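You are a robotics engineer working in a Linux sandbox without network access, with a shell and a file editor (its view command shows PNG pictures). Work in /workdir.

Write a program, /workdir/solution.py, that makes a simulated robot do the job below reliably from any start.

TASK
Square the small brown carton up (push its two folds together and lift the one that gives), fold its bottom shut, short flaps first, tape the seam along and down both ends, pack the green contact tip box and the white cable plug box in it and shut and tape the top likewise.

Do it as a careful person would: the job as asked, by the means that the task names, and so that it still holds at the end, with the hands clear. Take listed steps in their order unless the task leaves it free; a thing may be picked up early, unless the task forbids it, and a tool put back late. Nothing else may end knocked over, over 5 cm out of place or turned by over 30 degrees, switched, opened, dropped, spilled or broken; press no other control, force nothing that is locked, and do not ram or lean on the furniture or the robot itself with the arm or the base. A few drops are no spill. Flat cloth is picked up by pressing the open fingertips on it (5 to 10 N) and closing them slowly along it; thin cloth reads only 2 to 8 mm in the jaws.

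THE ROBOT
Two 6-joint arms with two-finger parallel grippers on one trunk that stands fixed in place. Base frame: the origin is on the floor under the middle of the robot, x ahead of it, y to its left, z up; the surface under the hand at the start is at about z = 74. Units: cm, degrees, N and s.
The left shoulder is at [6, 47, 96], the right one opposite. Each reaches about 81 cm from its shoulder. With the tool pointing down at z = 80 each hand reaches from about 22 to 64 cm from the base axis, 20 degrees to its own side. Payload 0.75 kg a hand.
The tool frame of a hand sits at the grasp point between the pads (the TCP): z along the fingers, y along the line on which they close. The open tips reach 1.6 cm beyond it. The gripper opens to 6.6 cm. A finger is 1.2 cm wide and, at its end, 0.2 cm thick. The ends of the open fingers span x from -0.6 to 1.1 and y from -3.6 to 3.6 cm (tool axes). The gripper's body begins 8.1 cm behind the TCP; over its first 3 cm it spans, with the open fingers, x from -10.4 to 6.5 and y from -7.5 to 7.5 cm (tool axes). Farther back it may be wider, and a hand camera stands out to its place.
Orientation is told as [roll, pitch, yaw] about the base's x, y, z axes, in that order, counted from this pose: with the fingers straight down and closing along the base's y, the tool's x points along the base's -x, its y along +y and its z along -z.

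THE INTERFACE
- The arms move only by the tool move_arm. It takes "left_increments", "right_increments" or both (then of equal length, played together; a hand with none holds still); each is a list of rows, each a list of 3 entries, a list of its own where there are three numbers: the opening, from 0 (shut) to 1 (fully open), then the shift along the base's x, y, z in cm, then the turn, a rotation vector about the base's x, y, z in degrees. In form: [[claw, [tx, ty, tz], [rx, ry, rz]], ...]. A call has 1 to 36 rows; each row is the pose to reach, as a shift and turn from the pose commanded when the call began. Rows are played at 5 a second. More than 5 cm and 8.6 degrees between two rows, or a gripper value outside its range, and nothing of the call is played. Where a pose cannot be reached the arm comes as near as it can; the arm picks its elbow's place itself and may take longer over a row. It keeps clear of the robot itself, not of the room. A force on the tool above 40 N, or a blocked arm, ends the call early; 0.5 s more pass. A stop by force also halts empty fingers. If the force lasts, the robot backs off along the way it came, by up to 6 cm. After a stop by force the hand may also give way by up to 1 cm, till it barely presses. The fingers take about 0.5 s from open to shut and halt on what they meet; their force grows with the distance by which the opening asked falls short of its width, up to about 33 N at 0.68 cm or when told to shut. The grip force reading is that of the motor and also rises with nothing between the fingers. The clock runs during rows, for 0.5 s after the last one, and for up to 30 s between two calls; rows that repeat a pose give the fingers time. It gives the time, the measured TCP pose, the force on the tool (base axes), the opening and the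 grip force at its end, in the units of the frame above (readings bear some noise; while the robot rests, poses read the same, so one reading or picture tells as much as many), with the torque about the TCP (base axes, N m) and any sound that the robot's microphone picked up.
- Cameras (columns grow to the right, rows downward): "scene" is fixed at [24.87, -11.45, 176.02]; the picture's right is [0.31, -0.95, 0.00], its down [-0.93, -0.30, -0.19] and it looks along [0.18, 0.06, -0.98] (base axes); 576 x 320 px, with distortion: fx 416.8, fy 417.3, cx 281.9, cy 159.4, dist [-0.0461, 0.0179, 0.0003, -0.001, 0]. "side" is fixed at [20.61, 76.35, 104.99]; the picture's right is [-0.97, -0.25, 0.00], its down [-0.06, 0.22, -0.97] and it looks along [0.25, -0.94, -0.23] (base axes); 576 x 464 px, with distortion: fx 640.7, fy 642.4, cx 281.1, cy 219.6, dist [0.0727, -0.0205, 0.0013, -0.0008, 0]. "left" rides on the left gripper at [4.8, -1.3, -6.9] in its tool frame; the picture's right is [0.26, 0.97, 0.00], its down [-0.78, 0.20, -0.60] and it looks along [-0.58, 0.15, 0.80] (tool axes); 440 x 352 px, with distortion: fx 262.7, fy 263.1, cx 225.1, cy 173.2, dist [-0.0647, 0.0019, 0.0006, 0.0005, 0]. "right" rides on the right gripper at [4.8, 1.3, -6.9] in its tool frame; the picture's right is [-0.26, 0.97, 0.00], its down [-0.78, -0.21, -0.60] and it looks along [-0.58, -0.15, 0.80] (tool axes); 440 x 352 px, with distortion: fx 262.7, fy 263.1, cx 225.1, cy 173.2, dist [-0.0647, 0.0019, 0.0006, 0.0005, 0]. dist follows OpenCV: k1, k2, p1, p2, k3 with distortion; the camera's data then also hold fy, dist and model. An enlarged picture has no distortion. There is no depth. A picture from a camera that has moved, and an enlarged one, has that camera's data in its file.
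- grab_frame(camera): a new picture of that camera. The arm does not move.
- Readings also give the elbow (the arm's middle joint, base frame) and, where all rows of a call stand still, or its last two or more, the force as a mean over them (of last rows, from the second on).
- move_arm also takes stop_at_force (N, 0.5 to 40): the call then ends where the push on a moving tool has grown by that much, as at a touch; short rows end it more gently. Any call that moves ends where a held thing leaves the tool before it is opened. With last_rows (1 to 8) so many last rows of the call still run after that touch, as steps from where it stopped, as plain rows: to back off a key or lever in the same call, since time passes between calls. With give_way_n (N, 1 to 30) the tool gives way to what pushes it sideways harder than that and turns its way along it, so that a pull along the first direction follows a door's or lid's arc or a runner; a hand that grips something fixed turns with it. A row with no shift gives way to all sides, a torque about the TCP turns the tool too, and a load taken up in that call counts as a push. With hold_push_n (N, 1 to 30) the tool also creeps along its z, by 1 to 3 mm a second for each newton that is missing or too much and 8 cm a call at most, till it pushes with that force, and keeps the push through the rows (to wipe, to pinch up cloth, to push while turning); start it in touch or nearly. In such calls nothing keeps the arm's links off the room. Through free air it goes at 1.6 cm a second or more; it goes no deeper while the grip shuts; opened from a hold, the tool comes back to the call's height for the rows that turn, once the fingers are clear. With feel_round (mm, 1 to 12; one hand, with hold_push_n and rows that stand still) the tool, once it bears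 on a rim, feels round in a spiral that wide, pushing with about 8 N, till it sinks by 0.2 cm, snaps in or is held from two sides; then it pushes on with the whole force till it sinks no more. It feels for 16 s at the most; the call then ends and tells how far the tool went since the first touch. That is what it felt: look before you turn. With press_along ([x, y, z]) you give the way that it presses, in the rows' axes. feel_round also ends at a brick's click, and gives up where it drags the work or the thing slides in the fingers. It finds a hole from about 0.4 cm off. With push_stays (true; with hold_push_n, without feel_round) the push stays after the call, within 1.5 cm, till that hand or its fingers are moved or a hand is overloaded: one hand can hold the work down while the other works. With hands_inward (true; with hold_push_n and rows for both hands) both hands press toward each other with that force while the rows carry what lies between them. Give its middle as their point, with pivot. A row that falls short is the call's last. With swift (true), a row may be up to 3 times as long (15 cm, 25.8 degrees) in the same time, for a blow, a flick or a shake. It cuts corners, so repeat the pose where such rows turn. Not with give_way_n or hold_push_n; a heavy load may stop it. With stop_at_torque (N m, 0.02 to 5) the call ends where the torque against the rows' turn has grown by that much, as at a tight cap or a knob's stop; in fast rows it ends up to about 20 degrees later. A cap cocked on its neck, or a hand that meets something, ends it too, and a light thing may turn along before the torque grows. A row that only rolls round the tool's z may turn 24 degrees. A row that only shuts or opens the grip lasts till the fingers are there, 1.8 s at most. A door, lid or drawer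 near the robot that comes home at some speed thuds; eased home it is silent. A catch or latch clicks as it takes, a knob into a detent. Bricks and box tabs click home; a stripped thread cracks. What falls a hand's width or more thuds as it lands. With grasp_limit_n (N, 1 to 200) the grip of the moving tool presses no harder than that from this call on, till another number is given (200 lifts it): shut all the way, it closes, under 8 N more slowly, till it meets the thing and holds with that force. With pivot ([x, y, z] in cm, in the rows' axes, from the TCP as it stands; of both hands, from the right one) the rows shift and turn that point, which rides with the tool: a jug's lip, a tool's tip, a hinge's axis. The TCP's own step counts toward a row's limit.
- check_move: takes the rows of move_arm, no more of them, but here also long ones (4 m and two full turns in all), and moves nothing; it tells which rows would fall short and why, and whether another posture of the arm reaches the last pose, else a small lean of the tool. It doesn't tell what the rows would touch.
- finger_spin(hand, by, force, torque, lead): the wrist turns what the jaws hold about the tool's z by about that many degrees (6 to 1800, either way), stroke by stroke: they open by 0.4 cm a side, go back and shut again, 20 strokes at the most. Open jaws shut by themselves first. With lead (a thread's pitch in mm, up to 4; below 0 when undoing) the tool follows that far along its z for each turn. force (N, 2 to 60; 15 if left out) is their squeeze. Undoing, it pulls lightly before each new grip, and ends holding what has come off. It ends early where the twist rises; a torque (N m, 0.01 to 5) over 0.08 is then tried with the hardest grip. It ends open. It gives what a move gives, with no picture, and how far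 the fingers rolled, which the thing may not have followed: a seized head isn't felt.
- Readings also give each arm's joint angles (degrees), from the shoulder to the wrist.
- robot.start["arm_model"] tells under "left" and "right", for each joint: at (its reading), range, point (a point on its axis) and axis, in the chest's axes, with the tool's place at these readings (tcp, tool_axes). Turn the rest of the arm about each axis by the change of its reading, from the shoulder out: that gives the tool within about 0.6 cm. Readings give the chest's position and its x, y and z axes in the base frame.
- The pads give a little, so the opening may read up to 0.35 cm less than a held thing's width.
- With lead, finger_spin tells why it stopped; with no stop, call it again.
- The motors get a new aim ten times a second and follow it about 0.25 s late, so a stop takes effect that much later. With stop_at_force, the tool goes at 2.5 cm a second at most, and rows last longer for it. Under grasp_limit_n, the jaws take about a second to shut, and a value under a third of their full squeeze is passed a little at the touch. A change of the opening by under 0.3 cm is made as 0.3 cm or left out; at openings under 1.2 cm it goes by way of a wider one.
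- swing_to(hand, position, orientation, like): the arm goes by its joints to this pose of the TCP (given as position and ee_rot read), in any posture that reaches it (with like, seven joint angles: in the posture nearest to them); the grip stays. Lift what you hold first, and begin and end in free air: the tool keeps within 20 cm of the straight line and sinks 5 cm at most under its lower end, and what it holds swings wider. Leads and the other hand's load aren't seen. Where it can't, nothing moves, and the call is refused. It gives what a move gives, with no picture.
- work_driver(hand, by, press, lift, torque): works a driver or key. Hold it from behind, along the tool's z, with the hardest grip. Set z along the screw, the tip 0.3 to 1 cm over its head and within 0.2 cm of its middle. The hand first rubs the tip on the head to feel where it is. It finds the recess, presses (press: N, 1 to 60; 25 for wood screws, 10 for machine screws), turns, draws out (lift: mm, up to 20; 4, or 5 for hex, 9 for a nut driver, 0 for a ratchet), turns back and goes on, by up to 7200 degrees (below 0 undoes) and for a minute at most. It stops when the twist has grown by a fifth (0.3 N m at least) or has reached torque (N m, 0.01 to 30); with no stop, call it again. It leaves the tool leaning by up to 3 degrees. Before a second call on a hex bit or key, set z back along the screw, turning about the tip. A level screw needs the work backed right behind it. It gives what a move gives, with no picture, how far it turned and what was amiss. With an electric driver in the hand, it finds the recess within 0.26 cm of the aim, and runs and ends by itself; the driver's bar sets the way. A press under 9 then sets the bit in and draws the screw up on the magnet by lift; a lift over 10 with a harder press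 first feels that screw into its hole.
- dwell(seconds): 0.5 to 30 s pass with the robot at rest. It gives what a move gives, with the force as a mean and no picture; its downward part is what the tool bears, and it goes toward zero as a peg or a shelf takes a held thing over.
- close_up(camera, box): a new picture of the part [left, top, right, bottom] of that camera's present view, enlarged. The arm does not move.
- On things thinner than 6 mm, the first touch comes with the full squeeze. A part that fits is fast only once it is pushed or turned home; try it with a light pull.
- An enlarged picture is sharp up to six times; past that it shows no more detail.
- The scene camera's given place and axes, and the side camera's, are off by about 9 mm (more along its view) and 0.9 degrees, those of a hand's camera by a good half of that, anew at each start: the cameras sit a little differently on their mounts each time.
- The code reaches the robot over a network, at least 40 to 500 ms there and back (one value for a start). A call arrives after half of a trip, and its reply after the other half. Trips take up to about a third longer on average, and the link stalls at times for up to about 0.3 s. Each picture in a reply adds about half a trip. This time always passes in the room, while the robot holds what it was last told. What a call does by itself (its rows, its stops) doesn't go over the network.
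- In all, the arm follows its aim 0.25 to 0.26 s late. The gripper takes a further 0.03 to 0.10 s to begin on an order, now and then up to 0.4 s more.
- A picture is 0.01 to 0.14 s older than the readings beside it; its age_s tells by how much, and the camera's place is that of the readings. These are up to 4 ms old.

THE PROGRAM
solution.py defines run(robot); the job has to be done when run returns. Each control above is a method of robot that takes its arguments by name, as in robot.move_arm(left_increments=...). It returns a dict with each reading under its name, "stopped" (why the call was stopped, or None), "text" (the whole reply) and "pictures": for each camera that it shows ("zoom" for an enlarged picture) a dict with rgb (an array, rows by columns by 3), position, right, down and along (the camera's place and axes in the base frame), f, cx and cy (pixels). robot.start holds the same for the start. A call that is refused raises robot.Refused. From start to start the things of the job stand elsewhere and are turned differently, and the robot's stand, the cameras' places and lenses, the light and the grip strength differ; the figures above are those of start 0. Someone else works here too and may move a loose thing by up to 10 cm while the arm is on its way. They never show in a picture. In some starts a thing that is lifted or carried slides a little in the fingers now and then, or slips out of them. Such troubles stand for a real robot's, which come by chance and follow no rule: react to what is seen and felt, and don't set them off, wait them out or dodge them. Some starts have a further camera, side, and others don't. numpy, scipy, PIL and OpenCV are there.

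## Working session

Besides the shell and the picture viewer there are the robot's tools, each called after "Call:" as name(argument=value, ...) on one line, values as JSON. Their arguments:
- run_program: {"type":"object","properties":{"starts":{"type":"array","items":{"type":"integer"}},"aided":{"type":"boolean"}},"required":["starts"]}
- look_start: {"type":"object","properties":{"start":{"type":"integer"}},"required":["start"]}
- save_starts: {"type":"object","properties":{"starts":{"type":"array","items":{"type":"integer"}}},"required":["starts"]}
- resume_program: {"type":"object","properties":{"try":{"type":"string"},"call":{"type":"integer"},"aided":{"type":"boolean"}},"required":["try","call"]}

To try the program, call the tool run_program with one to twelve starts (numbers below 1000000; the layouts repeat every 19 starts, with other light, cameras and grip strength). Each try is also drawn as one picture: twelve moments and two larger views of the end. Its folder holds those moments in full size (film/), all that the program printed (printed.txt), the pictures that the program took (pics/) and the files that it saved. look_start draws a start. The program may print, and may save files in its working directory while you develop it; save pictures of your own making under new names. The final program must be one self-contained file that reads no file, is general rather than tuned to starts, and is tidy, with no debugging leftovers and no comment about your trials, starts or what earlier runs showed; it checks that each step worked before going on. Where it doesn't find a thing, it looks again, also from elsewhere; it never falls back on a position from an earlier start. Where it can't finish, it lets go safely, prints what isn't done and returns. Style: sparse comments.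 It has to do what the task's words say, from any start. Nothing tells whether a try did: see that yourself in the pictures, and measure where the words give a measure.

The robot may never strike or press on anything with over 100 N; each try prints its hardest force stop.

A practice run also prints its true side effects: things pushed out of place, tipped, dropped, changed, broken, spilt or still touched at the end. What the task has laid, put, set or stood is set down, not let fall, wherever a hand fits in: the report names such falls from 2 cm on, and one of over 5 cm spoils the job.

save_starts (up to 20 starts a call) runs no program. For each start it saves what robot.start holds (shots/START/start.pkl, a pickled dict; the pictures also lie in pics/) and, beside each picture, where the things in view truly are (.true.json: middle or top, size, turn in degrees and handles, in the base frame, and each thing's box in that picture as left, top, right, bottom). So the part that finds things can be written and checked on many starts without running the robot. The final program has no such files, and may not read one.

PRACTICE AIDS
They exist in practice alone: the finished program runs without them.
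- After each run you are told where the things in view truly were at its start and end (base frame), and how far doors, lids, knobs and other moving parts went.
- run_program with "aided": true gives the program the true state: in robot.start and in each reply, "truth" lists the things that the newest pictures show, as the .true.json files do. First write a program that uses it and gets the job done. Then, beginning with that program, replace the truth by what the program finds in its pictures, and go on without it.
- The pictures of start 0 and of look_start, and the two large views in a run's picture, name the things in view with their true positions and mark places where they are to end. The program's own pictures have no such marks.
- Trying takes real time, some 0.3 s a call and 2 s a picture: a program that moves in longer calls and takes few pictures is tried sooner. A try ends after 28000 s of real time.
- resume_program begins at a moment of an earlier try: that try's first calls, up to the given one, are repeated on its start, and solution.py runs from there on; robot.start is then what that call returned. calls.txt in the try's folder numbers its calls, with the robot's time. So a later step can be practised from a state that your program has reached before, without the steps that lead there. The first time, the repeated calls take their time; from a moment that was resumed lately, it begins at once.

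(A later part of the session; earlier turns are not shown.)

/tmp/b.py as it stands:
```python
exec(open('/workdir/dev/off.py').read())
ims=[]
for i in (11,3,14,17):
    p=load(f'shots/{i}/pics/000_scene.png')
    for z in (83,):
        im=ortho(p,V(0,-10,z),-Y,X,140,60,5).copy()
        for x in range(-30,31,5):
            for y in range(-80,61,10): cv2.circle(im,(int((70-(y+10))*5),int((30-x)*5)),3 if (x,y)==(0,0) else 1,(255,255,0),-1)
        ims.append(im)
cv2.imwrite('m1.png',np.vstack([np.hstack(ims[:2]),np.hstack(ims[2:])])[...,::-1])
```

```bash
cd /workdir; cat src/d_*.py
```

```text
# ---------------------------------------------------------------- the job

TRIES = 6
BOXES = (GREEN_BOX, WHITE_BOX)
YAWS = {FLAT: range(-130, -49, 4), GREEN_BOX: range(-90, 90, 9), WHITE_BOX: range(-90, 90, 9),
        UPTURNED: range(-40, 41, 5), UPRIGHT: range(-40, 41, 5)}
# Angle of a short flap, and how far from its crease it is pushed.
SHORT_STROKE = ((20, 5.5), (50, 5.3), (75, 4.6), (95, 4.2), (115, 4.7), (132, 5.8))
# The finger that folds the far flap: across the carton, and up from its rim.
LONG_STROKE = ((6.2, 11), (6.2, 5.5), (5.2, 3.5), (3.7, 1.3), (3.3, 0.3))
# The tool in the gun's own frame. Leaning so, the gripper's bracket soon stops the gun's droop.
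GUN_HOLD = Pose(vec(-8, -2.8, 2.1), aim(0, 38, 180))
# The roller's way: along the carton, up from its rim, the gun's forward lean; then its push along and up, where it lays tape.
# The leans keep each push nearly in line with the handle, as the gun easily twists in the fingers.
TAPE_WAY = ((17.5, -3.7, -30, 0, 0), (15.5, -4.1, -30, 0, 0),
            *((13.5, up, -30, -6, 1) for up in (-4.1, -2.3, -0.4)),
            (14, 2.8, -20, 0, 0), (10.7, 3, 3, 0, 0),
            *((along, 1.65, 3, -2, -7) for along in (10.2, *np.arange(7.3, -11, -2))),
            (-12.7, 2.8, 28, 0, 0), (-14.4, 1.8, 65, 0, 0), (-14.3, -0.3, 65, 0, 0),
            *((-13.5, up, 65, 6, 1.5) for up in (-0.3, -1.9, -3.5)),
            (-18.5, -3, 50, 0, 0), (-19, 5, 15, 0, 0))
# The way of the handle's end when a hanging gun is laid down: ahead of and above its last place, and the fingers' lean.
HANDLE_WAY = ((22, 31, 55), (21, 28.5, 55), (16, 27.5, 50), (10, 26, 40), (4, 22, 30), (1, 15, 15), (0, 8, 5), (0, 0, 0))
# After x, y and yaw, a standing carton's place tells its skew and the angles of these flaps.
FAR, NEAR, LEFT, RIGHT = range(4, 8)
UNFOLDED = (0, 0, 0, 0, 0)
# How far the upper end of the carton has been shut.
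SLACK, BRACED, LEFT_IN, FAR_IN, NEAR_IN, TAPED = range(6)
# Hand-camera views for calibration: azimuth from the arm's own, lean, roll, distance.
SURVEY = {"left": [(-60, 55, -120, 34), (-50, 45, 165, 34), (-20, 35, -75, 34),
                   (0, 15, -60, 28), (50, 25, 0, 34), (20, 55, -135, 34)],
          "right": [(-90, 45, -135, 34), (-30, 50, -120, 34), (-60, 0, -150, 28),
                    (90, 45, 120, 34), (30, 55, 165, 34), (10, 40, -150, 28)]}


def looking(point, R, distance):
    """Pose from which the hand's camera sees the point between the open fingers."""
    return Pose(point - R @ (distance * vec(-0.42, 0, 0.9) + vec(4.8, 0, -6.9)), R, OPEN)


def held(droop, twist=0.0, slide=0.0, aside=0.0):
    """The tool in the frame of a gun that has moved in the fingers."""
    return Pose(GUN_HOLD.p + vec(slide, 0, aside), from_rotvec((0, droop, twist)).T @ GUN_HOLD.R)


class Job:
    def __init__(self, robot):
        self.arms = Arms(robot)
        self.eyes = Eyes(self.arms)
        self.left, self.right = self.arms.left, self.arms.right
        self.places = {}
        self.floor = 95
        self.carton, self.folded = FLAT, SLACK
        self.box_lean = 0
        self.gun, self.gun_home, self.handle_width = GUN, None, 0
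        self.gun_hold, self.gun_slant = GUN_HOLD, (0, 65, 0)

    def attempt(self, step):
        for _ in range(TRIES - 1):
            with carrying_on():
                return step()
            self.let_go()
        step()

    def withdraw(self, hand):
        hand.free()
        hand.interrupted = None
        with suppress(Trouble):
            opened = hand.at._replace(opening=max(hand.width, 3))
            self.arms.move({hand: [opened] * 3 + [backed(opened, 7)]}, 1.5)

    def let_go(self):
        """Put down what the hands carry, and take them off the work."""
        with suppress(Trouble):
            if self.left.holds in BOXES:
                self.set_box_down()
            if self.right.holds is GUN:
                self.put_gun_back()
        self.withdraw(self.right)
        self.withdraw(self.left)
        for hand in (self.right, self.left):
            with suppress(Trouble):
                self.rest(hand)

    # ------------------------------------------------------------ looking about

    def rest(self, *hands):
        self.arms.travel({hand: Pose(vec(24, -55 * hand.side, 110), aim(0, 10), OPEN) for hand in hands}, self.floor)

    def lookouts(self, hand):
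        """Views of the table: from overhead, then with the hand's camera."""
        yield self.eyes.view("scene")
        for ahead, aside in ((42, 0), (45, 20), (42, -15), (45, 40)):
            yield self.view_of(hand, vec(ahead, hand.shoulder[1] + aside * hand.side, TABLE), [10])

    def search(self, thing):
        hand = self.left if thing in BOXES else self.right
        for view in self.lookouts(hand):
            for within in (16, np.inf):
                guess = spot(view, thing, YAWS[thing], hand.shoulder, self.places.get(thing), within)
                if guess is not None:
                    place = self.eyes.locate(thing, guess, [view, self.eyes.view_round(thing.at(guess))])
                    if place is not None:
                        return place
        raise Trouble(f"cannot find the {thing.name}")

    def make_out_gun(self, view):
        """The likeliest way that the gun lies, its place, and whether that place is exact."""
        guesses = {gun: guess for gun in GUNS if (guess := spot_gun(view, gun)) is not None}
        if not guesses:
            return None, None, False
        gun = max(guesses, key=lambda gun: gun_likeness([view], gun, guesses[gun]))
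        views = [view, self.eyes.view_round(gun.at(guesses[gun]))]
        places = {gun: place for gun in guesses if (place := self.eyes.locate(gun, guesses[gun], views)) is not None}
        guesses.update(places)
        gun = max(guesses, key=lambda gun: gun_likeness(views, gun, guesses[gun]))
        log("  gun lies", GUNS.index(gun), places.get(gun), things(self.arms.robot.truth).get("red tape gun"))
        return gun, guesses[gun], gun in places

    def find_gun(self):
        """After a fall the gun may lie any way; that takes a closer look."""
        self.rest(self.right)
        for view in self.lookouts(self.right):
            gun, place, exact = self.make_out_gun(view)
            if gun and not (exact and gun is GUN):
                middle = on_table(place, 5) - 4 * heading(place[2])
                gun, place, exact = self.make_out_gun(self.view_of(self.right, middle, (10, 25, -10, 40), 42))
            if exact:
                self.gun, self.places[gun] = gun, place
                return
        raise Trouble("cannot find the tape gun")

    def view_of(self, hand, point, leans, distance=46, azimuths=None):
        path = hand.choose([looking(point, aim(azimuth, lean), distance)]
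                           for lean in leans for azimuth in azimuths or [bearing(point - hand.shoulder)])
        self.arms.travel({hand: path}, self.floor)
        return self.eyes.view(hand.name)

    def search_sleeve(self):
        """From overhead alone a lean of its walls looks like a shift, so also look at it from the side."""
        overhead = self.eyes.view("scene")
        guesses = [spot(overhead, FLAT, YAWS[FLAT], self.right.shoulder, vec(0, 0, 0, angle), np.inf)
                   for angle in (88, 65, 40, 8)]
        guesses = [guess for guess in guesses if guess is not None]
        for lean in (20, 5) if guesses else ():
            view = self.view_of(self.right, np.vstack(FLAT.at(guesses[0])).mean(axis=0), [lean, lean + 12])
            places = [place for guess in guesses if (place := self.eyes.locate(FLAT, guess, [overhead, view])) is not None]
            if places:
                return max(places, key=lambda place: view.agreement(FLAT, place))
        raise Trouble("cannot find the carton")

    def glance(self, thing, *hands):
        """Bring a thing's place up to date without moving. False if it is not seen near its last place."""
        views = [self.eyes.view(hand.name) for hand in hands]
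        place = self.eyes.locate(thing, self.places[thing], views) if views and thing in (GUN, *BOXES) else None
        if place is None:
            views.append(self.eyes.view_round(thing.at(self.places[thing])))
            place = self.eyes.locate(thing, self.places[thing], views)
        if place is not None:
            self.places[thing] = place
        return place is not None

    def find(self, thing):
        self.rest(*(hand for hand in (self.left, self.right) if not hand.busy))
        if thing in GUNS:
            self.find_gun()
            if self.gun is not thing:
                raise Trouble("the tape gun has turned over")
            return
        if thing in BOXES:
            with suppress(Trouble):
                self.places[thing] = self.search(thing)
                return
            thing.roll_over()
        self.places[thing] = self.search_sleeve() if thing is FLAT else self.search(thing)

    def is_held(self, thing):
        return thing is self.carton and any(hand.busy and not hand.holds for hand in (self.left, self.right))

    def look(self, thing, *hands):
        if not self.glance(thing, *hands) and not self.is_held(thing):
            self.find(thing)

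    def approach(self, thing, plan):
        """Bring hands to the start of the paths that plan() gives, with the thing still where they expect it."""
        trusted, paths = False, plan()
        for _ in range(5):
            self.arms.travel(paths, self.floor)
            expected = self.places[thing]
            seen = self.glance(thing, *paths) or self.is_held(thing)
            if not seen and not trusted:
                self.find(thing)
            last, paths = paths, plan()
            stayed = all(steps_between(last[hand][0], paths[hand][0], 1.8, 6) == 1 for hand in paths)
            if stayed and (seen or trusted):
                return paths
            if seen and (np.abs(self.places[thing] - expected)[:3] < (0.4, 0.4, 1.5)).all():
                return last
            trusted = stayed
        raise Trouble(f"the {thing.name} does not stay in place")

    def survey(self):
        self.rest(self.left, self.right)
        self.places = {}
        self.places = {thing: self.search(thing) for thing in (FLAT, *BOXES)}
        if not self.calibrate():
            raise Trouble("the hands' cameras do not agree with the overhead one")
        self.places[FLAT] = vec(*self.places[FLAT], 2)
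        self.find(GUN)
        self.rest(self.left, self.right)
        self.lay_out()

    def calibrate(self):
        shots = [self.eyes.shoot_round(thing.at(place)) for thing, place in self.places.items()]
        flat, along = on_table(self.places[FLAT]), heading(self.places[FLAT][2])
        middles = {self.left: (flat - 12 * along + sum(on_table(self.places[box]) for box in BOXES)) / 3,
                   self.right: flat + 8.5 * along}
        for hand, middle in middles.items():
            for azimuth, lean, roll, distance in SURVEY[hand.name]:
                R = aim(bearing(middle - hand.shoulder) + hand.side * azimuth, lean, hand.side * roll)
                pose = looking(middle, R, distance)
                pose = shifted(pose, max(88 - hand.lowest(pose), 0) * Z)
                for _ in range(8):
                    excess = hand.stretch(pose) - np.clip(hand.stretch(pose), 22, 59.5)
                    pose = shifted(pose, 2 * np.sign(excess) * heading(bearing(hand.shoulder - middle)))
                if hand.plan([pose])[0] > 3:
                    self.arms.travel({hand: pose}, 88)
                    shots.append(self.eyes.shoot(hand.name))
            self.rest(hand)
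        agreed = self.eyes.calibrate(shots, self.places)
        self.left.restart()
        self.right.restart()
        return agreed

    def lay_out(self):
        """Choose where on the table each stage of the work is done."""
        view = self.eyes.view("scene")
        colours = view.from_above(TABLE)
        taken = view.fill([solid for thing in (FLAT, *BOXES) for solid in thing.at(self.places[thing])])
        covered = cv2.dilate(sample(taken.astype(np.uint8), view.project(MAP + TABLE * Z)), np.ones((7, 7), np.uint8)) > 0
        top = blobs(closed(colours.blue | covered, 7), 7)[0]
        middle = top[:, (MAP[0, :, 1] > -45) & (MAP[0, :, 1] < 25)]
        self.edge = np.percentile(MAP[middle.argmax(axis=0), 0, 0][middle.any(axis=0)], 30)
        self.free = (top | colours.white) & (MAP[..., 0] > self.edge + 1) & (MAP[..., 0] < max(self.edge + 37, 59))

        x = max(44, self.edge + 12)
        gun_side = np.vstack(GUN.at(self.places[GUN]))[:, 1].max()
        in_reach = self.left.shoulder[1] - 5.6 - np.sqrt(57 ** 2 - (x - self.left.shoulder[0]) ** 2)
        self.flat_place = vec(x, max(gun_side + 48, in_reach) - 12, -90)
        x = max(39, self.edge + 11)
        self.work_place = vec(x, -15, -68)
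        self.tape_place = vec(x, 0.35 * (x - 39) - 16, -48)
        self.pack_place = vec(x, self.left.shoulder[1] - np.sqrt(60 ** 2 - (x - self.left.shoulder[0]) ** 2), -80)

    # ------------------------------------------------------------ moving things about

    def carried(self, thing, pose, target):
        """Where a pose on a thing gets to when the thing goes to the target place."""
        place = self.places[thing]
        turn = rot(Z, target[2] - place[2])
        return Pose(on_table(target) + turn @ (pose.p - on_table(place)), turn @ pose.R)

    def drag(self, hand, thing, plan, opening, above=5):
        """Press the fingertips on a thing and slide it; plan() gives the point to press and the places to pass."""
        def paths():
            point, places = plan()
            touches = (by_tip(point, aim(bearing(point - hand.shoulder), *slant))
                       for slant in [(0, 0), (10, 0)] + [(lean, 90) for lean in (20, 27, 36, 45, 55) if not opening])
            return {hand: hand.choose([shifted(touch, above * Z, opening), touch]
                                      + [self.carried(thing, touch, place) for place in places] for touch in touches)}

        def weight(pose):
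            """The arm is much stiffer close to its shoulder, so there it gets less to press with."""
            return -np.interp(np.linalg.norm((pose.p - hand.shoulder)[:2]), (32, 52), (2.5, 7)) * Z

        _, touch, *way = self.approach(thing, paths)[hand]
        end = plan()[1][-1]
        self.arms.move({hand: shifted(touch, Z)}, 1.5)
        self.arms.move({hand: touch}, 0.5, push={hand: (weight(touch), TIP * Z)})
        probe("touch" + F())
        for pose in way:
            self.arms.move({hand: pose}, 1.5, push={hand: (3 * unit(pose.p - hand.goal.p) + weight(pose), TIP * Z)})
        probe("drag" + F())
        self.arms.move({hand: [shifted(way[-1], up * Z) for up in (0, above + 1)]})
        self.places[thing][:3] = end
        self.look(thing)

    def box_grips(self, box, place, leans):
        return [Pose(on_table(place, box.size[2] - 0.9), aim(yaw, lean), OPEN) for lean in leans
                for yaw in sorted((place[2], place[2] + 180), key=lambda yaw: abs(wrap(yaw + 35)))]

    def off_carton(self, points):
        """How far points keep from the standing carton."""
        if self.carton is FLAT:
            return np.inf
        place = self.places[self.carton]
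        return (np.abs((points - on_table(place)) @ rot(Z, place[2])) - UPTURNED.size / vec(2, 2, 0.9)).max(axis=-1).min()

    def pick_box(self, box, leans):
        """Take a box by its long sides and lift it."""
        hand = self.left

        def paths():
            grips = sorted(self.box_grips(box, self.places[box], leans),
                           key=lambda grip: -min(self.off_carton(grip.p + OUTLINE @ grip.R.T), 2.5))
            return [[shifted(grip, 8 * Z), grip] for grip in grips]

        def nearer():
            top, axis = on_table(self.places[box], box.size[2]), heading(self.places[box][2])
            shift = 6 * heading(bearing(hand.shoulder - top))
            return top + np.sign(axis @ shift) * (box.size[0] / 2 - 2) * axis, [self.places[box] + shift]

        for _ in range(6):
            if max(hand.plan(path)[0] for path in paths()) < 4:
                self.drag(hand, box, nearer, 0)
                continue
            grip = self.approach(box, lambda: {hand: hand.choose(paths(), 6)})[hand][1]
            self.arms.move({hand: shifted(grip, 3 * Z)})
            self.arms.settle(hand)
            self.arms.move({hand: grip}, 1.0)
            width = self.arms.grip(hand, 0) if hand.at.p[2] - grip.p[2] < 1.3 else 0
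            probe(f"gripped {width}")
            if abs(width - box.size[1]) < 0.5:
                hand.take(box, 2, np.zeros(3), (box.at(self.places[box])[0] - hand.at.p) @ grip.R)
                self.box_lean = np.degrees(np.arccos(min(-grip.R[2, 2], 1)))
                self.arms.move({hand: shifted(grip, 8 * Z)})
                return
            if abs(width - box.size[2]) < 0.4:
                box.roll_over()
            self.arms.grip(hand, OPEN)
            self.arms.move({hand: shifted(grip, 8 * Z)})
        raise Trouble(f"cannot take hold of the {box.name}")

    def rooms_for(self, box, others, lean=20):
        """Places where a box is out of the way and easy to pack from, the nearest first."""
        flat = FLAT.at(self.places[FLAT]) if self.carton is FLAT else []
        swept = np.vstack(flat + FLAT.at(self.flat_place))
        squaring = Thing("", "", block((-18, 30), (-14, 14), (0,)), block((-29, 0), (-4.5, 4.5), (0,)),
                         block((-24, -16), (-8, 8), (0,))).at(self.flat_place)
        carton = UPRIGHT.at((*self.pack_place, *UNFOLDED))
        taken = ~self.free | footprint([*flat, *others], 1.0)
        needed = footprint([swept, *squaring, drum(17, (0,)) + on_table(self.work_place), *carton], 1.0)
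        tall = footprint(carton, 2.0) | (MAP[..., 0] < PLATFORM[0] + 3)
        x, y, yaw = self.places[box]
        moves = np.hypot(MAP[..., 0] - x, MAP[..., 1] - y)
        width = box.size[1] / 2
        options = []
        for turned in (yaw, *range(-90, 90, 15)):
            grip = self.box_grips(box, (0, 0, turned), [lean])[0]
            reach = np.linalg.norm(MAP + grip.p - WRIST * grip.R[:, 2] - self.left.shoulder, axis=2)
            needs = Thing("", "", box.solids[0], block((-2, 2), (-width - 1.7, width + 1.7), (0,))).at((0, 0, turned))
            cost = moves + abs(wrap(turned - yaw, 180)) / 20 + 1000 * (reach > 58) + 400 * (MAP[..., 1] > 42)
            cost += 400 * share(3 * taken + needed, stencil(needs, 0.4))
            cost += 200 * share(tall, stencil([grip.p + OUTLINE[:8] @ grip.R.T]))
            options.append((cost.min(), vec(*MAP.reshape(-1, 3)[cost.argmin()][:2], turned)))
        options.sort(key=lambda option: option[0])
        return [room for cost, room in options if cost < options[0][0] + 20]

    def parking(self, box, lean=20):
        """The long white box has the first choice of room."""
        if box is WHITE_BOX:
            return self.rooms_for(box, GREEN_BOX.at(self.places[GREEN_BOX]), lean)
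        return self.rooms_for(box, WHITE_BOX.at(self.places[WHITE_BOX]) + WHITE_BOX.at(self.rooms_for(WHITE_BOX, [])[0]), lean)

    def set_box_down(self):
        """Park the box in hand, or else put it back where it was."""
        hand, box = self.left, self.left.holds
        rooms = [*self.parking(box, self.box_lean), self.places[box]]
        above, down = hand.choose(([shifted(grip, (TABLE + up - hand.lowest(grip)) * Z) for up in (6, -0.2)]
                                   for room in rooms for grip in self.box_grips(box, room, [self.box_lean])), 3)
        self.arms.travel({hand: [above, down]}, 82 if self.carton is FLAT else self.floor)
        self.arms.press({hand: down._replace(opening=0)}, speed=1.0)
        hand.free()
        self.arms.grip(hand, OPEN)
        self.arms.move({hand: above})
        self.places[box] = vec(*down.p[:2], bearing(down.R[:, 1]) - 90)
        self.look(box, hand)

    def clear_boxes(self):
        for box in BOXES * 3:
            miss = self.parking(box)[0] - self.places[box]
            if np.linalg.norm(miss[:2]) > 1.5 or abs(wrap(miss[2], 180)) > 20:
                self.pick_box(box, (20, 28, 12, 35, 42, 0))
                self.set_box_down()
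        self.rest(self.left)

    # ------------------------------------------------------------ squaring up

    def slide_flat(self):
        def plan():
            """A flat only turns under the fingertips while it slides, so a short way is made longer."""
            start, end = self.places[FLAT][:3], self.flat_place
            first, last = (on_table(place, 1.1) + 9.5 * heading(place[2]) for place in (start, end))
            lacking = np.clip(abs(end[2] - start[2]) - np.linalg.norm(last - first), 0, 10)
            return first, [(start + end) / 2 - lacking / 2 * X, end]

        for ease in (1, 1, 1, 1.5, 2, 2.5):
            if (np.abs(self.places[FLAT][:3] - self.flat_place) < ease * vec(1.8, 1.5, 5)).all():
                return
            self.drag(self.right, FLAT, plan, OPEN, 4 + 17 * sin(self.places[FLAT][3]))
        raise Trouble("cannot slide the flat carton into place")

    def at_near_fold(self, angle, back=0.0, up=0.0):
        """The left fingertips stand on the table against the lower layer, and lean away as the wall rises."""
        x, y, yaw = self.places[FLAT][:3]
        lean = np.interp(angle, (35, 80), (13, 50))
        corner = on_table((x, y), up + 1.2 * sin(lean)) - (12.07 + back) * heading(yaw)
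        return Pose(corner - aim(yaw, lean) @ vec(-0.6, 0, TIP), aim(yaw, lean), 4.0)

    def far_fold(self, angle):
        x, y, yaw = self.places[FLAT][:3]
        return on_table((x, y), 0.7 + 17 * sin(angle)) + (12.4 + 17 * cos(angle)) * heading(yaw)

    def over_far_fold(self, angle, back=0.0, up=0.0):
        """The right fingers overhang the fold, so that they push its upper layer."""
        yaw = self.places[FLAT][2]
        R = aim(yaw + 180, np.interp(angle, (10, 60), (-14, -22)))
        return Pose(self.far_fold(angle) + back * heading(yaw) + (up + 0.3 - angle / 150) * Z - R @ vec(-0.6, 0, 0.8), R, 5.0)

    def round_far_fold(self, angle, back=0.0, up=0.0, gap=0.0):
        """One right finger lies behind the fold, or a gap away from it; the other comes to bear on the top wall."""
        yaw = self.places[FLAT][2]
        R = aim(yaw + 180, 38, 90)
        depth, opening = (np.interp(angle, (35, 80), ends) for ends in ((1.3, 2.2), (6, 3.6)))
        tip = self.far_fold(angle) - depth * (Z + heading(yaw) / np.tan(np.radians(max(angle, 52))))
        from_tip = R @ vec(0, (opening - gap) / 2 * np.sign(R[2, 1]), -TIP)
        return Pose(tip + back * heading(yaw) + up * Z + from_tip, R, opening + gap)

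    def squeeze(self, angle, far_pose):
        """Push the two folds together. Returns how far the right hand got beyond its goal."""
        along = heading(self.places[FLAT][2])
        force = np.interp(angle, (30, 50, 90), (12, 9, 5))
        down = np.interp(angle, (0, 90), (0, 5))
        push = {self.left: (0.7 * force * along - 4 * Z, TIP * Z), self.right: (-force * along - down * Z, TIP * Z)}
        self.arms.press({self.left: self.at_near_fold(angle), self.right: far_pose}, push)
        probe(f"{angle:.0f} {F()}", True)
        return (far_pose.p - self.right.at.p) @ along

    def raise_walls(self, far_hand, angles):
        """Lift the far fold while squeezing. Returns the angle reached."""
        reached = self.places[FLAT][3]
        for angle in angles:
            if self.squeeze(angle, far_hand(angle)) < -1.7:
                break
            reached = angle
        return reached

    def set_stop(self, angle):
        """Stand the left fingertips just short of the near fold; the carton will slide up to them."""
        self.arms.move({self.left: self.at_near_fold(angle, 0.8, 1)})
        self.arms.settle(self.left)
        self.places[FLAT][:2] -= 0.8 * heading(self.places[FLAT][2])[:2]
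        self.arms.move({self.left: [self.at_near_fold(angle)] * 2}, 0.5, push={self.left: (-4 * Z, TIP * Z)})

    def break_open(self):
        left, right, near, far = self.left, self.right, self.at_near_fold, self.over_far_fold
        self.slide_flat()
        self.approach(FLAT, lambda: {left: [near(0, 2, 5), near(0), near(80)], right: [far(0, 3, 5), far(0), far(80)]})
        self.arms.move({right: far(0, 1.2, 1)})
        self.arms.settle(right)
        self.arms.move({right: far(0, 1.2)}, 0.6)
        self.set_stop(0)
        slack = 0
        for _ in range(3):
            beyond = self.squeeze(2, far(2, -slack))
            if beyond < 0.3:
                break
            slack += beyond
        reached = self.raise_walls(lambda angle: far(angle, -slack), (8, 18, 32, 55, 74))
        rest = max(2, reached - 55)
        easing = [far(angle, 0.3 - slack) for angle in np.linspace(reached, rest, 4)]
        self.arms.move({right: [*easing, far(rest, 4, 1), far(rest, 6, 6)]}, 1.2)
        self.arms.move({left: [near(reached, 1, 0.5), near(reached, 4, 6)]})
        self.places[FLAT] = vec(*self.places[FLAT][:3], rest)

    def bend_over(self):
        """Take the walls well past square, as far as they go; the creases spring back to square."""
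        left, right, near, far = self.left, self.right, self.at_near_fold, self.round_far_fold

        def paths():
            angle = self.places[FLAT][3]
            return {left: [near(angle, 4, 5), near(angle), near(90)], right: [far(angle, 4, 5), far(angle), far(90), far(138)]}

        if self.places[FLAT][3] < 45 and abs(self.places[FLAT][1] - self.flat_place[1]) > 6:
            self.slide_flat()
        self.approach(FLAT, paths)
        angle = self.places[FLAT][3]
        self.set_stop(angle)
        self.arms.move({right: [far(angle, 3), far(angle)]}, 1.2)
        reached = self.raise_walls(far, [step for step in (22, 40, 57, 70, 80, 89) if step > angle + 2] + [97])
        if reached > 90 and right.at.p[2] > right.goal.p[2] - 1.6:
            right.busy = True
            self.arms.press({right: far(98, gap=0.8)}, {right: (-2 * heading(self.places[FLAT][2]) - 11 * Z, TIP * Z)})
            probe("gap" + F(), True)
            self.arms.move({left: [near(90, 4, 2), near(90, 17, 5)]})
            for angle, force in ((107, 10), (120, 7), (130, 6), (138, 8)):
                self.arms.press({right: far(angle, gap=0.8)}, {right: (-force * Z, TIP * Z)})
                probe("over" + F(), True)
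                if angle < 110 and right.at.p[2] < right.goal.p[2] - 1.4:
                    break
            self.arms.call("dwell", seconds=8)
            self.arms.move({right: [far(back, 0.5, 0.6, 0.8) for back in (120, 100, 90, 90) if back < angle]}, 1.0)
            right.free()
            self.places[FLAT][3] = 88
        self.arms.press({left: backed(left.goal, 3), right: backed(right.goal, 8, OPEN)})

    def square_up(self):
        for _ in range(TRIES):
            self.look(FLAT, self.right)
            if self.places[FLAT][3] > 84:
                return
            if self.places[FLAT][3] < 10:
                self.break_open()
            else:
                self.bend_over()
            probe("free", True)
        raise Trouble("cannot square the carton up")
```

```bash
cd /workdir; cat src/a_*.py src/b_*.py
```

```text
"""Erect a flat carton, shut and tape its bottom, pack two boxes in it, shut and tape its top.

Units are cm, degrees and N, in the robot's base frame.
"""
import re
from collections import namedtuple
from contextlib import contextmanager, suppress
from copy import copy
from functools import cached_property
from itertools import groupby, product

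import cv2
import numpy as np
from scipy.optimize import least_squares
from scipy.spatial.transform import Rotation

X, Y, Z = np.eye(3)
DOWN = np.diag([-1.0, 1.0, -1.0])
TABLE = 74.0
PLATFORM = np.array([18.0, 62.0, 83.3])  # front, side and top of the plate that the arms stand on
TIP, OPEN = 1.6, 6.6
BOARD, FLAP = 0.35, 8.5

Pose = namedtuple("Pose", "p R opening q", defaults=[None, None])


class Trouble(Exception):
    """A step did not work."""


class OutOfReach(Trouble):
    """An arm cannot get to a thing where it stands."""


@contextmanager
def carrying_on():
    """For a step that is tried again if it does not work."""
    try:
        yield
    except Trouble as trouble:
        print(f"Trying again: {trouble}.")
        log("  RETRY", trouble, '>'.join(f.name for f in traceback.extract_tb(trouble.__traceback__)[1:]))


def vec(*values):
    return np.array(values, float)


def unit(v):
    return np.asarray(v, float) / np.linalg.norm(v)


def sin(angle):
    return np.sin(np.radians(angle))


def cos(angle):
    return np.cos(np.radians(angle))


def wrap(angle, period=360):
    return (angle + period / 2) % period - period / 2


def heading(angle):
    return vec(cos(angle), sin(angle), 0)


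def bearing(v):
    return np.degrees(np.arctan2(v[1], v[0]))


def rot(axis, angle):
    return cv2.Rodrigues(unit(axis) * np.radians(angle))[0]


def from_rotvec(v):
    return cv2.Rodrigues(np.radians(np.asarray(v, float)))[0]


def to_rotvec(R):
    return np.degrees(Rotation.from_matrix(R).as_rotvec())


def aim(azimuth, lean, roll=0):
    """Fingers leaning from straight down toward azimuth; at roll 0 the bracket is on that side."""
    return rot(Z, azimuth) @ rot(Y, -lean) @ DOWN @ rot(Z, roll)


def by_tip(tip, R, opening=None):
    return Pose(tip - TIP * R[:, 2], R, opening)


def by_corner(corner, R, opening=None):
    """Pose with the lower corner of the leaning fingertips at a point."""
    return Pose(corner - R @ vec(1.1, 0, TIP), R, opening)


def shifted(pose, shift, opening=None):
    return Pose(pose.p + shift, pose.R, opening)


def backed(pose, distance, opening=None):
    return shifted(pose, -distance * pose.R[:, 2], opening)


def steps_between(a, b, speed, turn):
    most = max(np.linalg.norm(b.p - a.p) / speed, np.linalg.norm(to_rotvec(b.R @ a.R.T)) / turn)
    return max(1, int(np.ceil(most - 1e-6)))


def between(a, b, steps):
    turn = to_rotvec(b.R @ a.R.T)
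    return [Pose(a.p + (b.p - a.p) * t, from_rotvec(turn * t) @ a.R, b.opening)
            for t in np.arange(1, steps) / steps] + [b]


# ---------------------------------------------------------------- arms

LIMITS = vec([-130, 130], [-104, 70], [2, 162], [-175, 175], [-105, 126], [-175, 175])
UPPER_ARM, FOREARM, WRIST = vec(5.955, 0, 30), 30.0, 20.0
FLANGE = rot(Y, -90) @ DOWN
FRICTION = vec(0.25, 0.95, 0.62, 0.37, 0.42, 0.37)  # degrees that a moving joint trails by
COMPLIANCE = vec(0.31, 0.55, 0.3, 0.78, 0.5, 1.5)  # degrees per N m
SAG = (3.8 * Z, vec(0, 0, -12))
# Outline of the gripper in its tool frame: tips, rail, camera, bracket, motor.
OUTLINE = vec([0, 3.6, 1.6], [0, -3.6, 1.6], [0, 7.5, -8.5], [0, -7.5, -8.5], [0, 7.5, -11],
              [0, -7.5, -11], [6.5, 0, -7], [-10.4, 0, -8.5], [-10.4, 0, -13], [3, 0, -20], [-3, 0, -20])


def leeway(q):
    """How far joints are from their limits and from the straight wrist."""
    return min((q - LIMITS[:, 0]).min(), (LIMITS[:, 1] - q).min(), 1.5 * (abs(q[4]) - 6))


class Hand:
    """One arm. Poses and joints are the true ones; only `reading` and `command` are the motors'."""

    def __init__(self, name, readings):
        self.name = name
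        self.side = 1 if name == "right" else -1
        self.shoulder = vec(*readings["chest position"]) + readings["arm_model"][name]["point"][1]
        self.offsets, self.bias = np.zeros(6), np.zeros(6)
        self.opening, self.push, self.interrupted = OPEN, None, None
        self.free()
        self.read(readings)
        self.lose_command(self.reading)

    def take(self, thing, weight, centre, solid=OUTLINE):
        """Allow from now on for a thing in the fingers, told in the tool's frame."""
        self.busy, self.holds, self.load, self.outline = True, thing, (weight * Z, centre), np.vstack([OUTLINE, solid])

    def free(self):
        self.busy, self.holds, self.load, self.outline = False, None, None, OUTLINE

    def read(self, readings):
        turn = Rotation.from_euler("xyz", readings[self.name + "_ee_rot"], degrees=True)
        self.reading = Pose(vec(*readings[self.name + "_position"]), turn.as_matrix() @ DOWN)
        self.motors = np.delete(vec(*readings[self.name + "_joint angles"]), 2)
        self.width, self.force = readings[self.name + "_grip_width"], vec(*readings[self.name + "_ft_force"])

    @property
    def at(self):
        return self.pose_of(self.motors + self.offsets)

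    def lose_command(self, guess):
        """The robot has set its commanded pose itself, somewhere near the guess."""
        self.command, self.in_step = guess, False
        self.restart()

    def restart(self):
        """Plan the next move from where the hand is, not from where it was meant to be."""
        self.goal, self.q = self.at, self.motors + self.offsets
        asked = self.solve(self.command, self.motors)
        lag = 0 if asked is None else asked - self.motors - self.bias - self.give(self.q)
        self.lag = np.clip(lag / FRICTION, -1, 1)

    def chain(self, q):
        base = rot(Z, self.side * q[0])
        elbow = self.shoulder + base @ rot(Y, q[1]) @ UPPER_ARM
        forearm = base @ rot(Y, q[1] + q[2] - 90)
        wrist = elbow + FOREARM * forearm[:, 0]
        rolled = forearm @ rot(X, self.side * q[3])
        R = rolled @ rot(Y, q[4]) @ rot(X, self.side * q[5]) @ FLANGE
        axes = [self.side * Z, base[:, 1], base[:, 1], self.side * forearm[:, 0], rolled[:, 1], self.side * R[:, 2]]
        points = [self.shoulder, self.shoulder, elbow, wrist, wrist, wrist]
        return Pose(wrist + WRIST * R[:, 2], R), np.array(axes), np.array(points)

    def pose_of(self, q):
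        return self.chain(q)[0]

    def stretch(self, pose):
        return np.linalg.norm(pose.p - WRIST * pose.R[:, 2] - self.shoulder)

    def off_platform(self, pose):
        points = pose.p + self.outline @ pose.R.T
        points[:, 1] = np.abs(points[:, 1])
        return (points - PLATFORM).max(axis=1).min()

    def postures(self, pose):
        """The joints for a pose, with the wrist bent one way and the other."""
        d = pose.p - WRIST * pose.R[:, 2] - self.shoulder
        length, upper = np.linalg.norm(d), np.linalg.norm(UPPER_ARM)
        if length > upper + FOREARM - 0.05:
            return []
        rise = np.arctan2(d[2], np.hypot(d[0], d[1]))
        up = rise + np.arccos((upper ** 2 + length ** 2 - FOREARM ** 2) / (2 * upper * length))
        down = rise - np.arccos((FOREARM ** 2 + length ** 2 - upper ** 2) / (2 * FOREARM * length))
        q2 = 90 - np.degrees(up + np.arctan2(UPPER_ARM[0], UPPER_ARM[2]))
        q3 = 90 - np.degrees(down) - q2
        M = (rot(Z, bearing(d)) @ rot(Y, q2 + q3 - 90)).T @ pose.R @ FLANGE.T
        q5 = np.degrees(np.arccos(np.clip(M[0, 0], -1, 1)))
        q1, q4, q6 = self.side * vec(bearing(d), bearing([-M[2, 0], M[1, 0]]), bearing([M[0, 2], M[0, 1]]))
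        return [vec(q1, q2, q3, q4, q5, q6), vec(q1, q2, q3, wrap(q4 + 180), -q5, wrap(q6 + 180))]

    def solve(self, pose, near):
        """The joints for a pose, with the wrist bent the same way as in `near`; None if it is too far."""
        options = self.postures(pose)
        return near + wrap(options[int(near[4] < 0)] - near) if options else None

    def plan(self, path):
        """The leeway that a path leaves, and the posture to begin it in."""
        poses = [path[0]] + [p for a, b in zip(path, path[1:]) for p in between(a, b, steps_between(a, b, 3, 6))]
        reach = 8 * min(min(60.3 - self.stretch(pose), self.off_platform(pose) - 1.7) for pose in poses)
        if reach < 0:
            return reach, None
        options = []
        for first in self.postures(path[0]):
            worst, q = min(reach, 25), first
            for pose in poses:
                q = self.solve(pose, q)
                worst = min(worst, leeway(q))
            options.append((worst, first))
        return max(options, key=lambda option: min(option[0], 12) + 4 * (option[1][4] * self.q[4] > 0))

    def choose(self, paths, enough=10):
        """The first of the paths that suits the arm well, or else the one that suits it best."""
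        best, best_margin = None, 0
        for path in paths:
            margin = self.plan(path)[0]
            if margin > enough:
                return path
            if margin > best_margin:
                best, best_margin = path, margin
        if best is None:
            raise OutOfReach(f"the {self.name} hand cannot reach its work")
        return best

    def lowest(self, pose):
        return pose.p[2] + (self.outline @ pose.R[2]).min()

    def lift(self, q, floor):
        """Postures that go straight up, as far as reach and wrist allow, till the hand is above a height."""
        way, pose = [q], self.pose_of(q)
        while self.lowest(pose) < floor - 0.1:
            pose = shifted(pose, min(floor - self.lowest(pose), 3.5) * Z)
            while self.stretch(pose) > max(60.6 - 0.6 * len(way), 58.5):
                pose = shifted(pose, unit((self.shoulder - pose.p + WRIST * pose.R[:, 2]) * vec(1, 1, 0)) / 4)
            q = self.solve(pose, way[-1])
            if leeway(q) < min(leeway(way[-1]), 9) or abs(q[3] - way[-1][3]) > 15:
                q[3:] = way[-1][3:]
            way.append(q)
            pose = self.pose_of(q)
        return way

    def route(self, q, floor, opening=None):
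        """Up to the floor, over by the joints, and down to a posture."""
        up, down = self.lift(self.q, floor), self.lift(q, floor)[::-1]
        steps = int(np.abs((down[0] - up[-1]) * vec(1, 1, 1, 0.8, 0.8, 0.6)).max() / 3.5) + 1
        over = np.linspace(up[-1], down[0], steps + 1)[1:-1]
        for joints in over:
            while self.lowest(self.pose_of(joints)) < floor - 1:
                joints[1] -= 0.5
        return ([self.pose_of(joints)._replace(q=joints) for joints in up[1:]]
                + [self.pose_of(joints)._replace(opening=opening, q=joints) for joints in (*over, *down, q, q)])

    def leg(self, target, steps):
        if target.q is None:
            return between(self.goal, target, steps)
        return [self.pose_of(q)._replace(opening=target.opening, q=q) for q in np.linspace(self.q, target.q, steps + 1)[1:]]

    def torques(self, q, force, point):
        pose, axes, points = self.chain(q)
        return (np.cross(pose.p + pose.R @ point - points, force) * axes).sum(axis=1) / 100

    def give(self, q, push=None):
        loads = [load for load in (SAG, self.load, push) if load is not None]
        return COMPLIANCE * sum(self.torques(q, *load) for load in loads)

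    def advance(self, pose, push):
        """Take the pose as the goal; returns the command that allows for the joints' friction and give."""
        q = self.solve(pose, self.q) if pose.q is None else pose.q
        if q is None:
            raise Trouble(f"the {self.name} hand cannot reach {np.round(pose.p)}")
        self.lag = np.clip(self.lag + (q - self.q) / 0.12, -1, 1)
        self.goal, self.q, self.push, self.interrupted = Pose(pose.p, pose.R), q, push, None
        if pose.opening is not None:
            self.opening = pose.opening
        asked = q - self.offsets + self.bias + FRICTION * self.lag + self.give(q, push)
        return self.pose_of(asked)._replace(opening=self.opening)


class Arms:
    def __init__(self, robot):
        self.robot = robot
        self.left, self.right = Hand("left", robot.start), Hand("right", robot.start)
        self.rips = 0

    def call(self, control, **arguments):
        try:
            reply = getattr(self.robot, control)(**arguments)
        except self.robot.Refused as refusal:
            raise Trouble(f"the robot refused a move ({refusal})") from None
        self.left.read(reply)
        self.right.read(reply)
        self.rips += sum(line.count("rip") for line in reply["text"].splitlines() if line.startswith("heard"))
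        return reply

    def rows_for(self, paths, speed, turn, push):
        """Commands for each hand, and for each row the number of the pose that it leads to."""
        rows, numbers = {hand: [hand.command] for hand in paths}, []
        for number in range(max(map(len, paths.values()))):
            targets = {hand: path[min(number, len(path) - 1)] for hand, path in paths.items()}
            steps = max(steps_between(hand.goal, target, speed, turn) for hand, target in targets.items())
            legs = {hand: hand.leg(target, steps) for hand, target in targets.items()}
            for step in range(steps):
                commands = {hand: hand.advance(leg[step], push.get(hand)) for hand, leg in legs.items()}
                parts = max(steps_between(rows[hand][-1], row, 4.8, 8.3) for hand, row in commands.items())
                for hand, row in commands.items():
                    rows[hand] += between(rows[hand][-1], row, parts)
                numbers += [number] * parts
        return {hand: row[1:] for hand, row in rows.items()}, numbers

    def play(self, rows):
        """One call. If it is cut short harmlessly, returns its last row and whether that row is done with."""
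        before = {hand: (hand.reading, hand.width) for hand in (self.left, self.right)}
        reply = self.call("move_arm", **{hand.name + "_increments": [
            [min(row.opening / OPEN, 1), (row.p - hand.command.p).tolist(), to_rotvec(row.R @ hand.command.R.T).tolist()]
            for row in rows[hand]] for hand in rows})
        short = re.search(r"(\w+) hand out of reach.*?row (\d+).*?short by ([\d.]+)", reply["text"])
        if reply["stopped"]:
            for hand, (reading, _) in before.items():
                if hand.busy and (hand not in rows or f"({hand.name} hand" not in reply["stopped"]):
                    hand.interrupted = hand.goal
                hand.lose_command(hand.reading if hand in rows else reading)
            for hand, (_, width) in before.items():
                if hand.opening == 0 and hand.width < width / 2 - 0.02:
                    hand.free()
                    raise Trouble("a thing slipped out of the fingers")
            if "left the tool" not in reply["stopped"]:
                raise Trouble("the arm was stopped: " + reply["stopped"])
            return int((re.findall(r"row (\d+)", reply["stopped"]) or [1])[0]) - 1, False
        last = int(short[2]) - 1 if short else -1
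        for hand in rows:
            hand.command = rows[hand][last]
            if short:
                hand.lose_command(hand.command if hand.name != short[1] or float(short[3]) < 1 else hand.reading)
        return (last, True) if short else None

    def move(self, paths, speed=2.5, turn=5.5, push=None):
        """Lead hands through their lists of poses in step, allowing for the forces that they are to push with."""
        paths = {hand: [path] if isinstance(path, Pose) else path for hand, path in paths.items()}
        push = dict(push or {})
        for _ in range(8):
            for hand in (self.left, self.right):
                # A stop of one arm also takes the other's push away.
                if hand.interrupted and hand not in paths:
                    paths[hand], push[hand] = [hand.interrupted], hand.push
            rows, numbers = self.rows_for(paths, speed, turn, push)
            for first in range(0, len(numbers), 36):
                cut = self.play({hand: rows[hand][first:first + 36] for hand in paths})
                if cut:
                    break
            else:
                return
            done = numbers[first + cut[0]] + cut[1]
            if done > numbers[-1]:
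                return
            paths = {hand: path[min(done, len(path) - 1):] for hand, path in paths.items()}
        raise Trouble("the arm cannot follow its path")

    def press(self, poses, push=None, speed=1.2):
        self.move({hand: [pose] * 2 for hand, pose in poses.items()}, speed, push=push)

    def bear_down(self, hand, pose, reading):
        """Press the fingertips down, harder by degrees, till the force reads so much."""
        for force in range(2, 14, 2):
            self.move({hand: [pose] * 2}, 0.8, push={hand: (-force * Z, TIP * Z)})
            if hand.force[2] > reading:
                return

    def settle(self, *hands, within=0.2):
        """Work off what the hands miss their goals by. For free air only."""
        for _ in range(2):
            off = [hand for hand in hands if np.linalg.norm(hand.at.p - hand.goal.p) > within]
            if not off:
                return
            for hand in off:
                miss = np.clip(hand.q - hand.motors - hand.offsets, -1.5, 1.5)
                hand.bias, hand.q = hand.bias + miss, hand.q - miss
            self.move({hand: [hand.goal] * 2 for hand in off})

    def grip(self, hand, opening):
        self.move({hand: [hand.goal._replace(opening=opening)] * 4})
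        return hand.width

    def swing(self, hand, q):
        """Go by the robot's own joint move, after which the commanded pose is known exactly."""
        pose = hand.pose_of(q - hand.offsets + hand.give(q))
        angles = Rotation.from_matrix(pose.R @ DOWN.T).as_euler("xyz", degrees=True)
        reply = self.call("swing_to", hand=hand.name, position=pose.p.tolist(), orientation=angles.tolist(),
                          like=np.insert(q - hand.offsets, 2, 0).tolist())
        if reply["stopped"]:
            hand.lose_command(hand.reading)
        else:
            hand.command, hand.in_step = pose, True
            hand.restart()

    def flip_wrist(self, hand, q, floor):
        """Plain moves do not get through the straight wrist, so swing through it, high up at the robot's side."""
        straight = vec(0, -30, 100, (hand.q[3] + q[3]) / 2, 14 * np.sign(hand.q[4]), (hand.q[5] + q[5]) / 2)
        self.move({hand: hand.route(straight, floor)}, 4, 7.5)
        self.swing(hand, straight * vec(1, 1, 1, 1, -1, 1))

    def travel(self, paths, floor):
        """Bring hands to the beginning of their paths, in postures that suit all of the path."""
        routes = {}
        for hand, path in paths.items():
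            path = [path] if isinstance(path, Pose) else path
            if np.abs(hand.motors + hand.offsets - hand.q).max() > 20:
                hand.restart()
            q = hand.plan(path)[1]
            if q is None:
                raise OutOfReach(f"the {hand.name} hand cannot reach {np.round(path[0].p)}")
            if q[4] * hand.q[4] < 0:
                self.flip_wrist(hand, q, floor)
            routes[hand], hand.bias = hand.route(q, floor, path[0].opening), np.zeros(6)
        if routes:
            self.move(routes, 4, 7.5)
        for hand, route in routes.items():
            if not hand.in_step:
                with suppress(Trouble):
                    self.swing(hand, route[-1].q)
```

```bash
cd /workdir; cat dev/st.py dev/b.py dev/final.py dev/mockall.sh; cat src/h_*.py
```

```text
"""exec: gives job(run, mark) restored offline"""
import sys,pickle,glob,os
os.chdir('/workdir')
exec(''.join(open(f).read() for f in sorted(glob.glob('src/[a-z]_*.py'))+['src/dev_head.py']))
def log(*a): __builtins__.print(*a)
P=__builtins__.print
class _R:
    start={}; Refused=Exception
def job(run,mark):
    global JOB
    JOB=restore(_R(),open(f"runs/{run.replace('/','_start')}/state_{mark}.bin",'rb').read()); return JOB
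#!/usr/bin/env python3
"""b.py 'steps' | 'steps@run:mark' ...  ('...' in steps = the rest of the job); -m also dry-runs"""
import sys,base64,glob,os,subprocess
os.chdir('/workdir')

exec(open('dev/order.py').read())
args=[a for a in sys.argv[1:] if a!='-m']
head=''.join(open(f).read() for f in sorted(glob.glob('src/[a-z]_*.py'))+['src/dev_head.py']+glob.glob('/tmp/extra.py'))
def expand(steps,mark):
    o=[]; i=NAMES.index(mark)+1 if mark else 0
    for s in steps.split():
        if s=='...': o+=ALL[i:]
        elif s.startswith('..'): j=NAMES.index(s[2:])+1; o+=ALL[i:j]; i=j
        else: o.append(s)
    return o
plans=[]
for a in args:
    steps,_,at=a.partition('@'); state=None; st=0; mark=None
    if at:
        run,mark=at.split(':'); d=glob.glob('runs/'+run.replace('/','_start'))[0]; state=base64.b64encode(open(f'{d}/state_{mark}.bin','rb').read())
        print('resume',d[5:],[l for l in open(d+'/log.txt') if l.startswith('MARK '+mark+' ')][-1].split()[2]); st=int(d.split('start')[1])
    plans.append((expand(steps,mark if mark in NAMES else None),state,st))
if '-m' in sys.argv:
    for p in plans:
        open('solution.py','w').write(head+f'PLANS = {[p[:2]]}\n')
        out=subprocess.run(['python3','dev/mock.py',str(p[2]%19)],capture_output=True,text=True); L=[l[:220] for l in (out.stdout+out.stderr).splitlines() if l and not l.startswith(('  ','MARK'))]
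        print('\n'.join(L[:3]+L[3:][-6:]))
open('solution.py','w').write(head+f'PLANS = {[p[:2] for p in plans]}\n'); subprocess.run(['python3','-m','py_compile','solution.py'])
#!/usr/bin/env python3
"""final.py [out]: build the finished program (no dev code)"""
import glob,os,re,sys,ast,subprocess
os.chdir('/workdir')
text=''.join(open(f).read() for f in sorted(glob.glob('src/[a-z]_*.py')))
DEV=('probe','log','gshow','cshow')
drop=set()
for n in ast.walk(ast.parse(text)):
    if isinstance(n,ast.Expr) and isinstance(n.value,ast.Call) and getattr(n.value.func,'id','') in DEV:
        drop|=set(range(n.lineno,n.end_lineno+1))
L=[l for i,l in enumerate(text.split('\n'),1) if i not in drop and not l.endswith('# dev')]
text=re.sub(r'\n{4,}','\n\n\n','\n'.join(L)).rstrip()+'\n'
ast.parse(text)
out=sys.argv[1] if len(sys.argv)>1 else 'solution.py'
open(out,'w').write(text); print(out,text.count('\n'),'lines')
for w in ('truth','pickle','probe','traceback','open(','contrasts'):
    for l in text.split('\n'):
        if re.search(r'(?<![\w.])'+re.escape(w),l): print('!!',l)
#!/bin/bash
# mockall.sh starts... : dry-run the whole job (two at a time), then build the whole job for real
cd /workdir; dev/b.py "survey mock_clear $(python3 -c "exec(open('dev/order.py').read());print(*ALL[2:])")"
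printf '%s\n' "$@" | xargs -P2 -I{} sh -c 'MD=/tmp/mock{} python3 dev/mock.py {} 2>&1 | grep -v "^  [^!]\|^MARK\|^$\|^{" | cut -c1-160 | uniq | tail -5'
dev/b.py ...


def run(robot):
    job = Job(robot)
    stages = [("finding the things", job.survey), ("making room", job.clear_boxes),
              ("squaring the carton up", job.square_up), ("standing it bottom up", job.stand_up),
              ("folding the bottom shut", job.shut_flaps), ("taping the bottom", job.tape),
              ("turning the carton upright", job.turn_upright), ("packing the two boxes", job.pack),
              ("folding the top shut", job.shut_flaps), ("taping the top", job.tape),
              ("putting the tape gun back", job.return_gun)]
    for number, (_, step) in enumerate(stages):
        try:
            job.attempt(step)
        except Exception as trouble:
            job.let_go()
            print(f"Stopped: {trouble}. Not done: {', '.join(words for words, _ in stages[number:])}.")
            return
    print("The carton is packed, shut and taped.")
```

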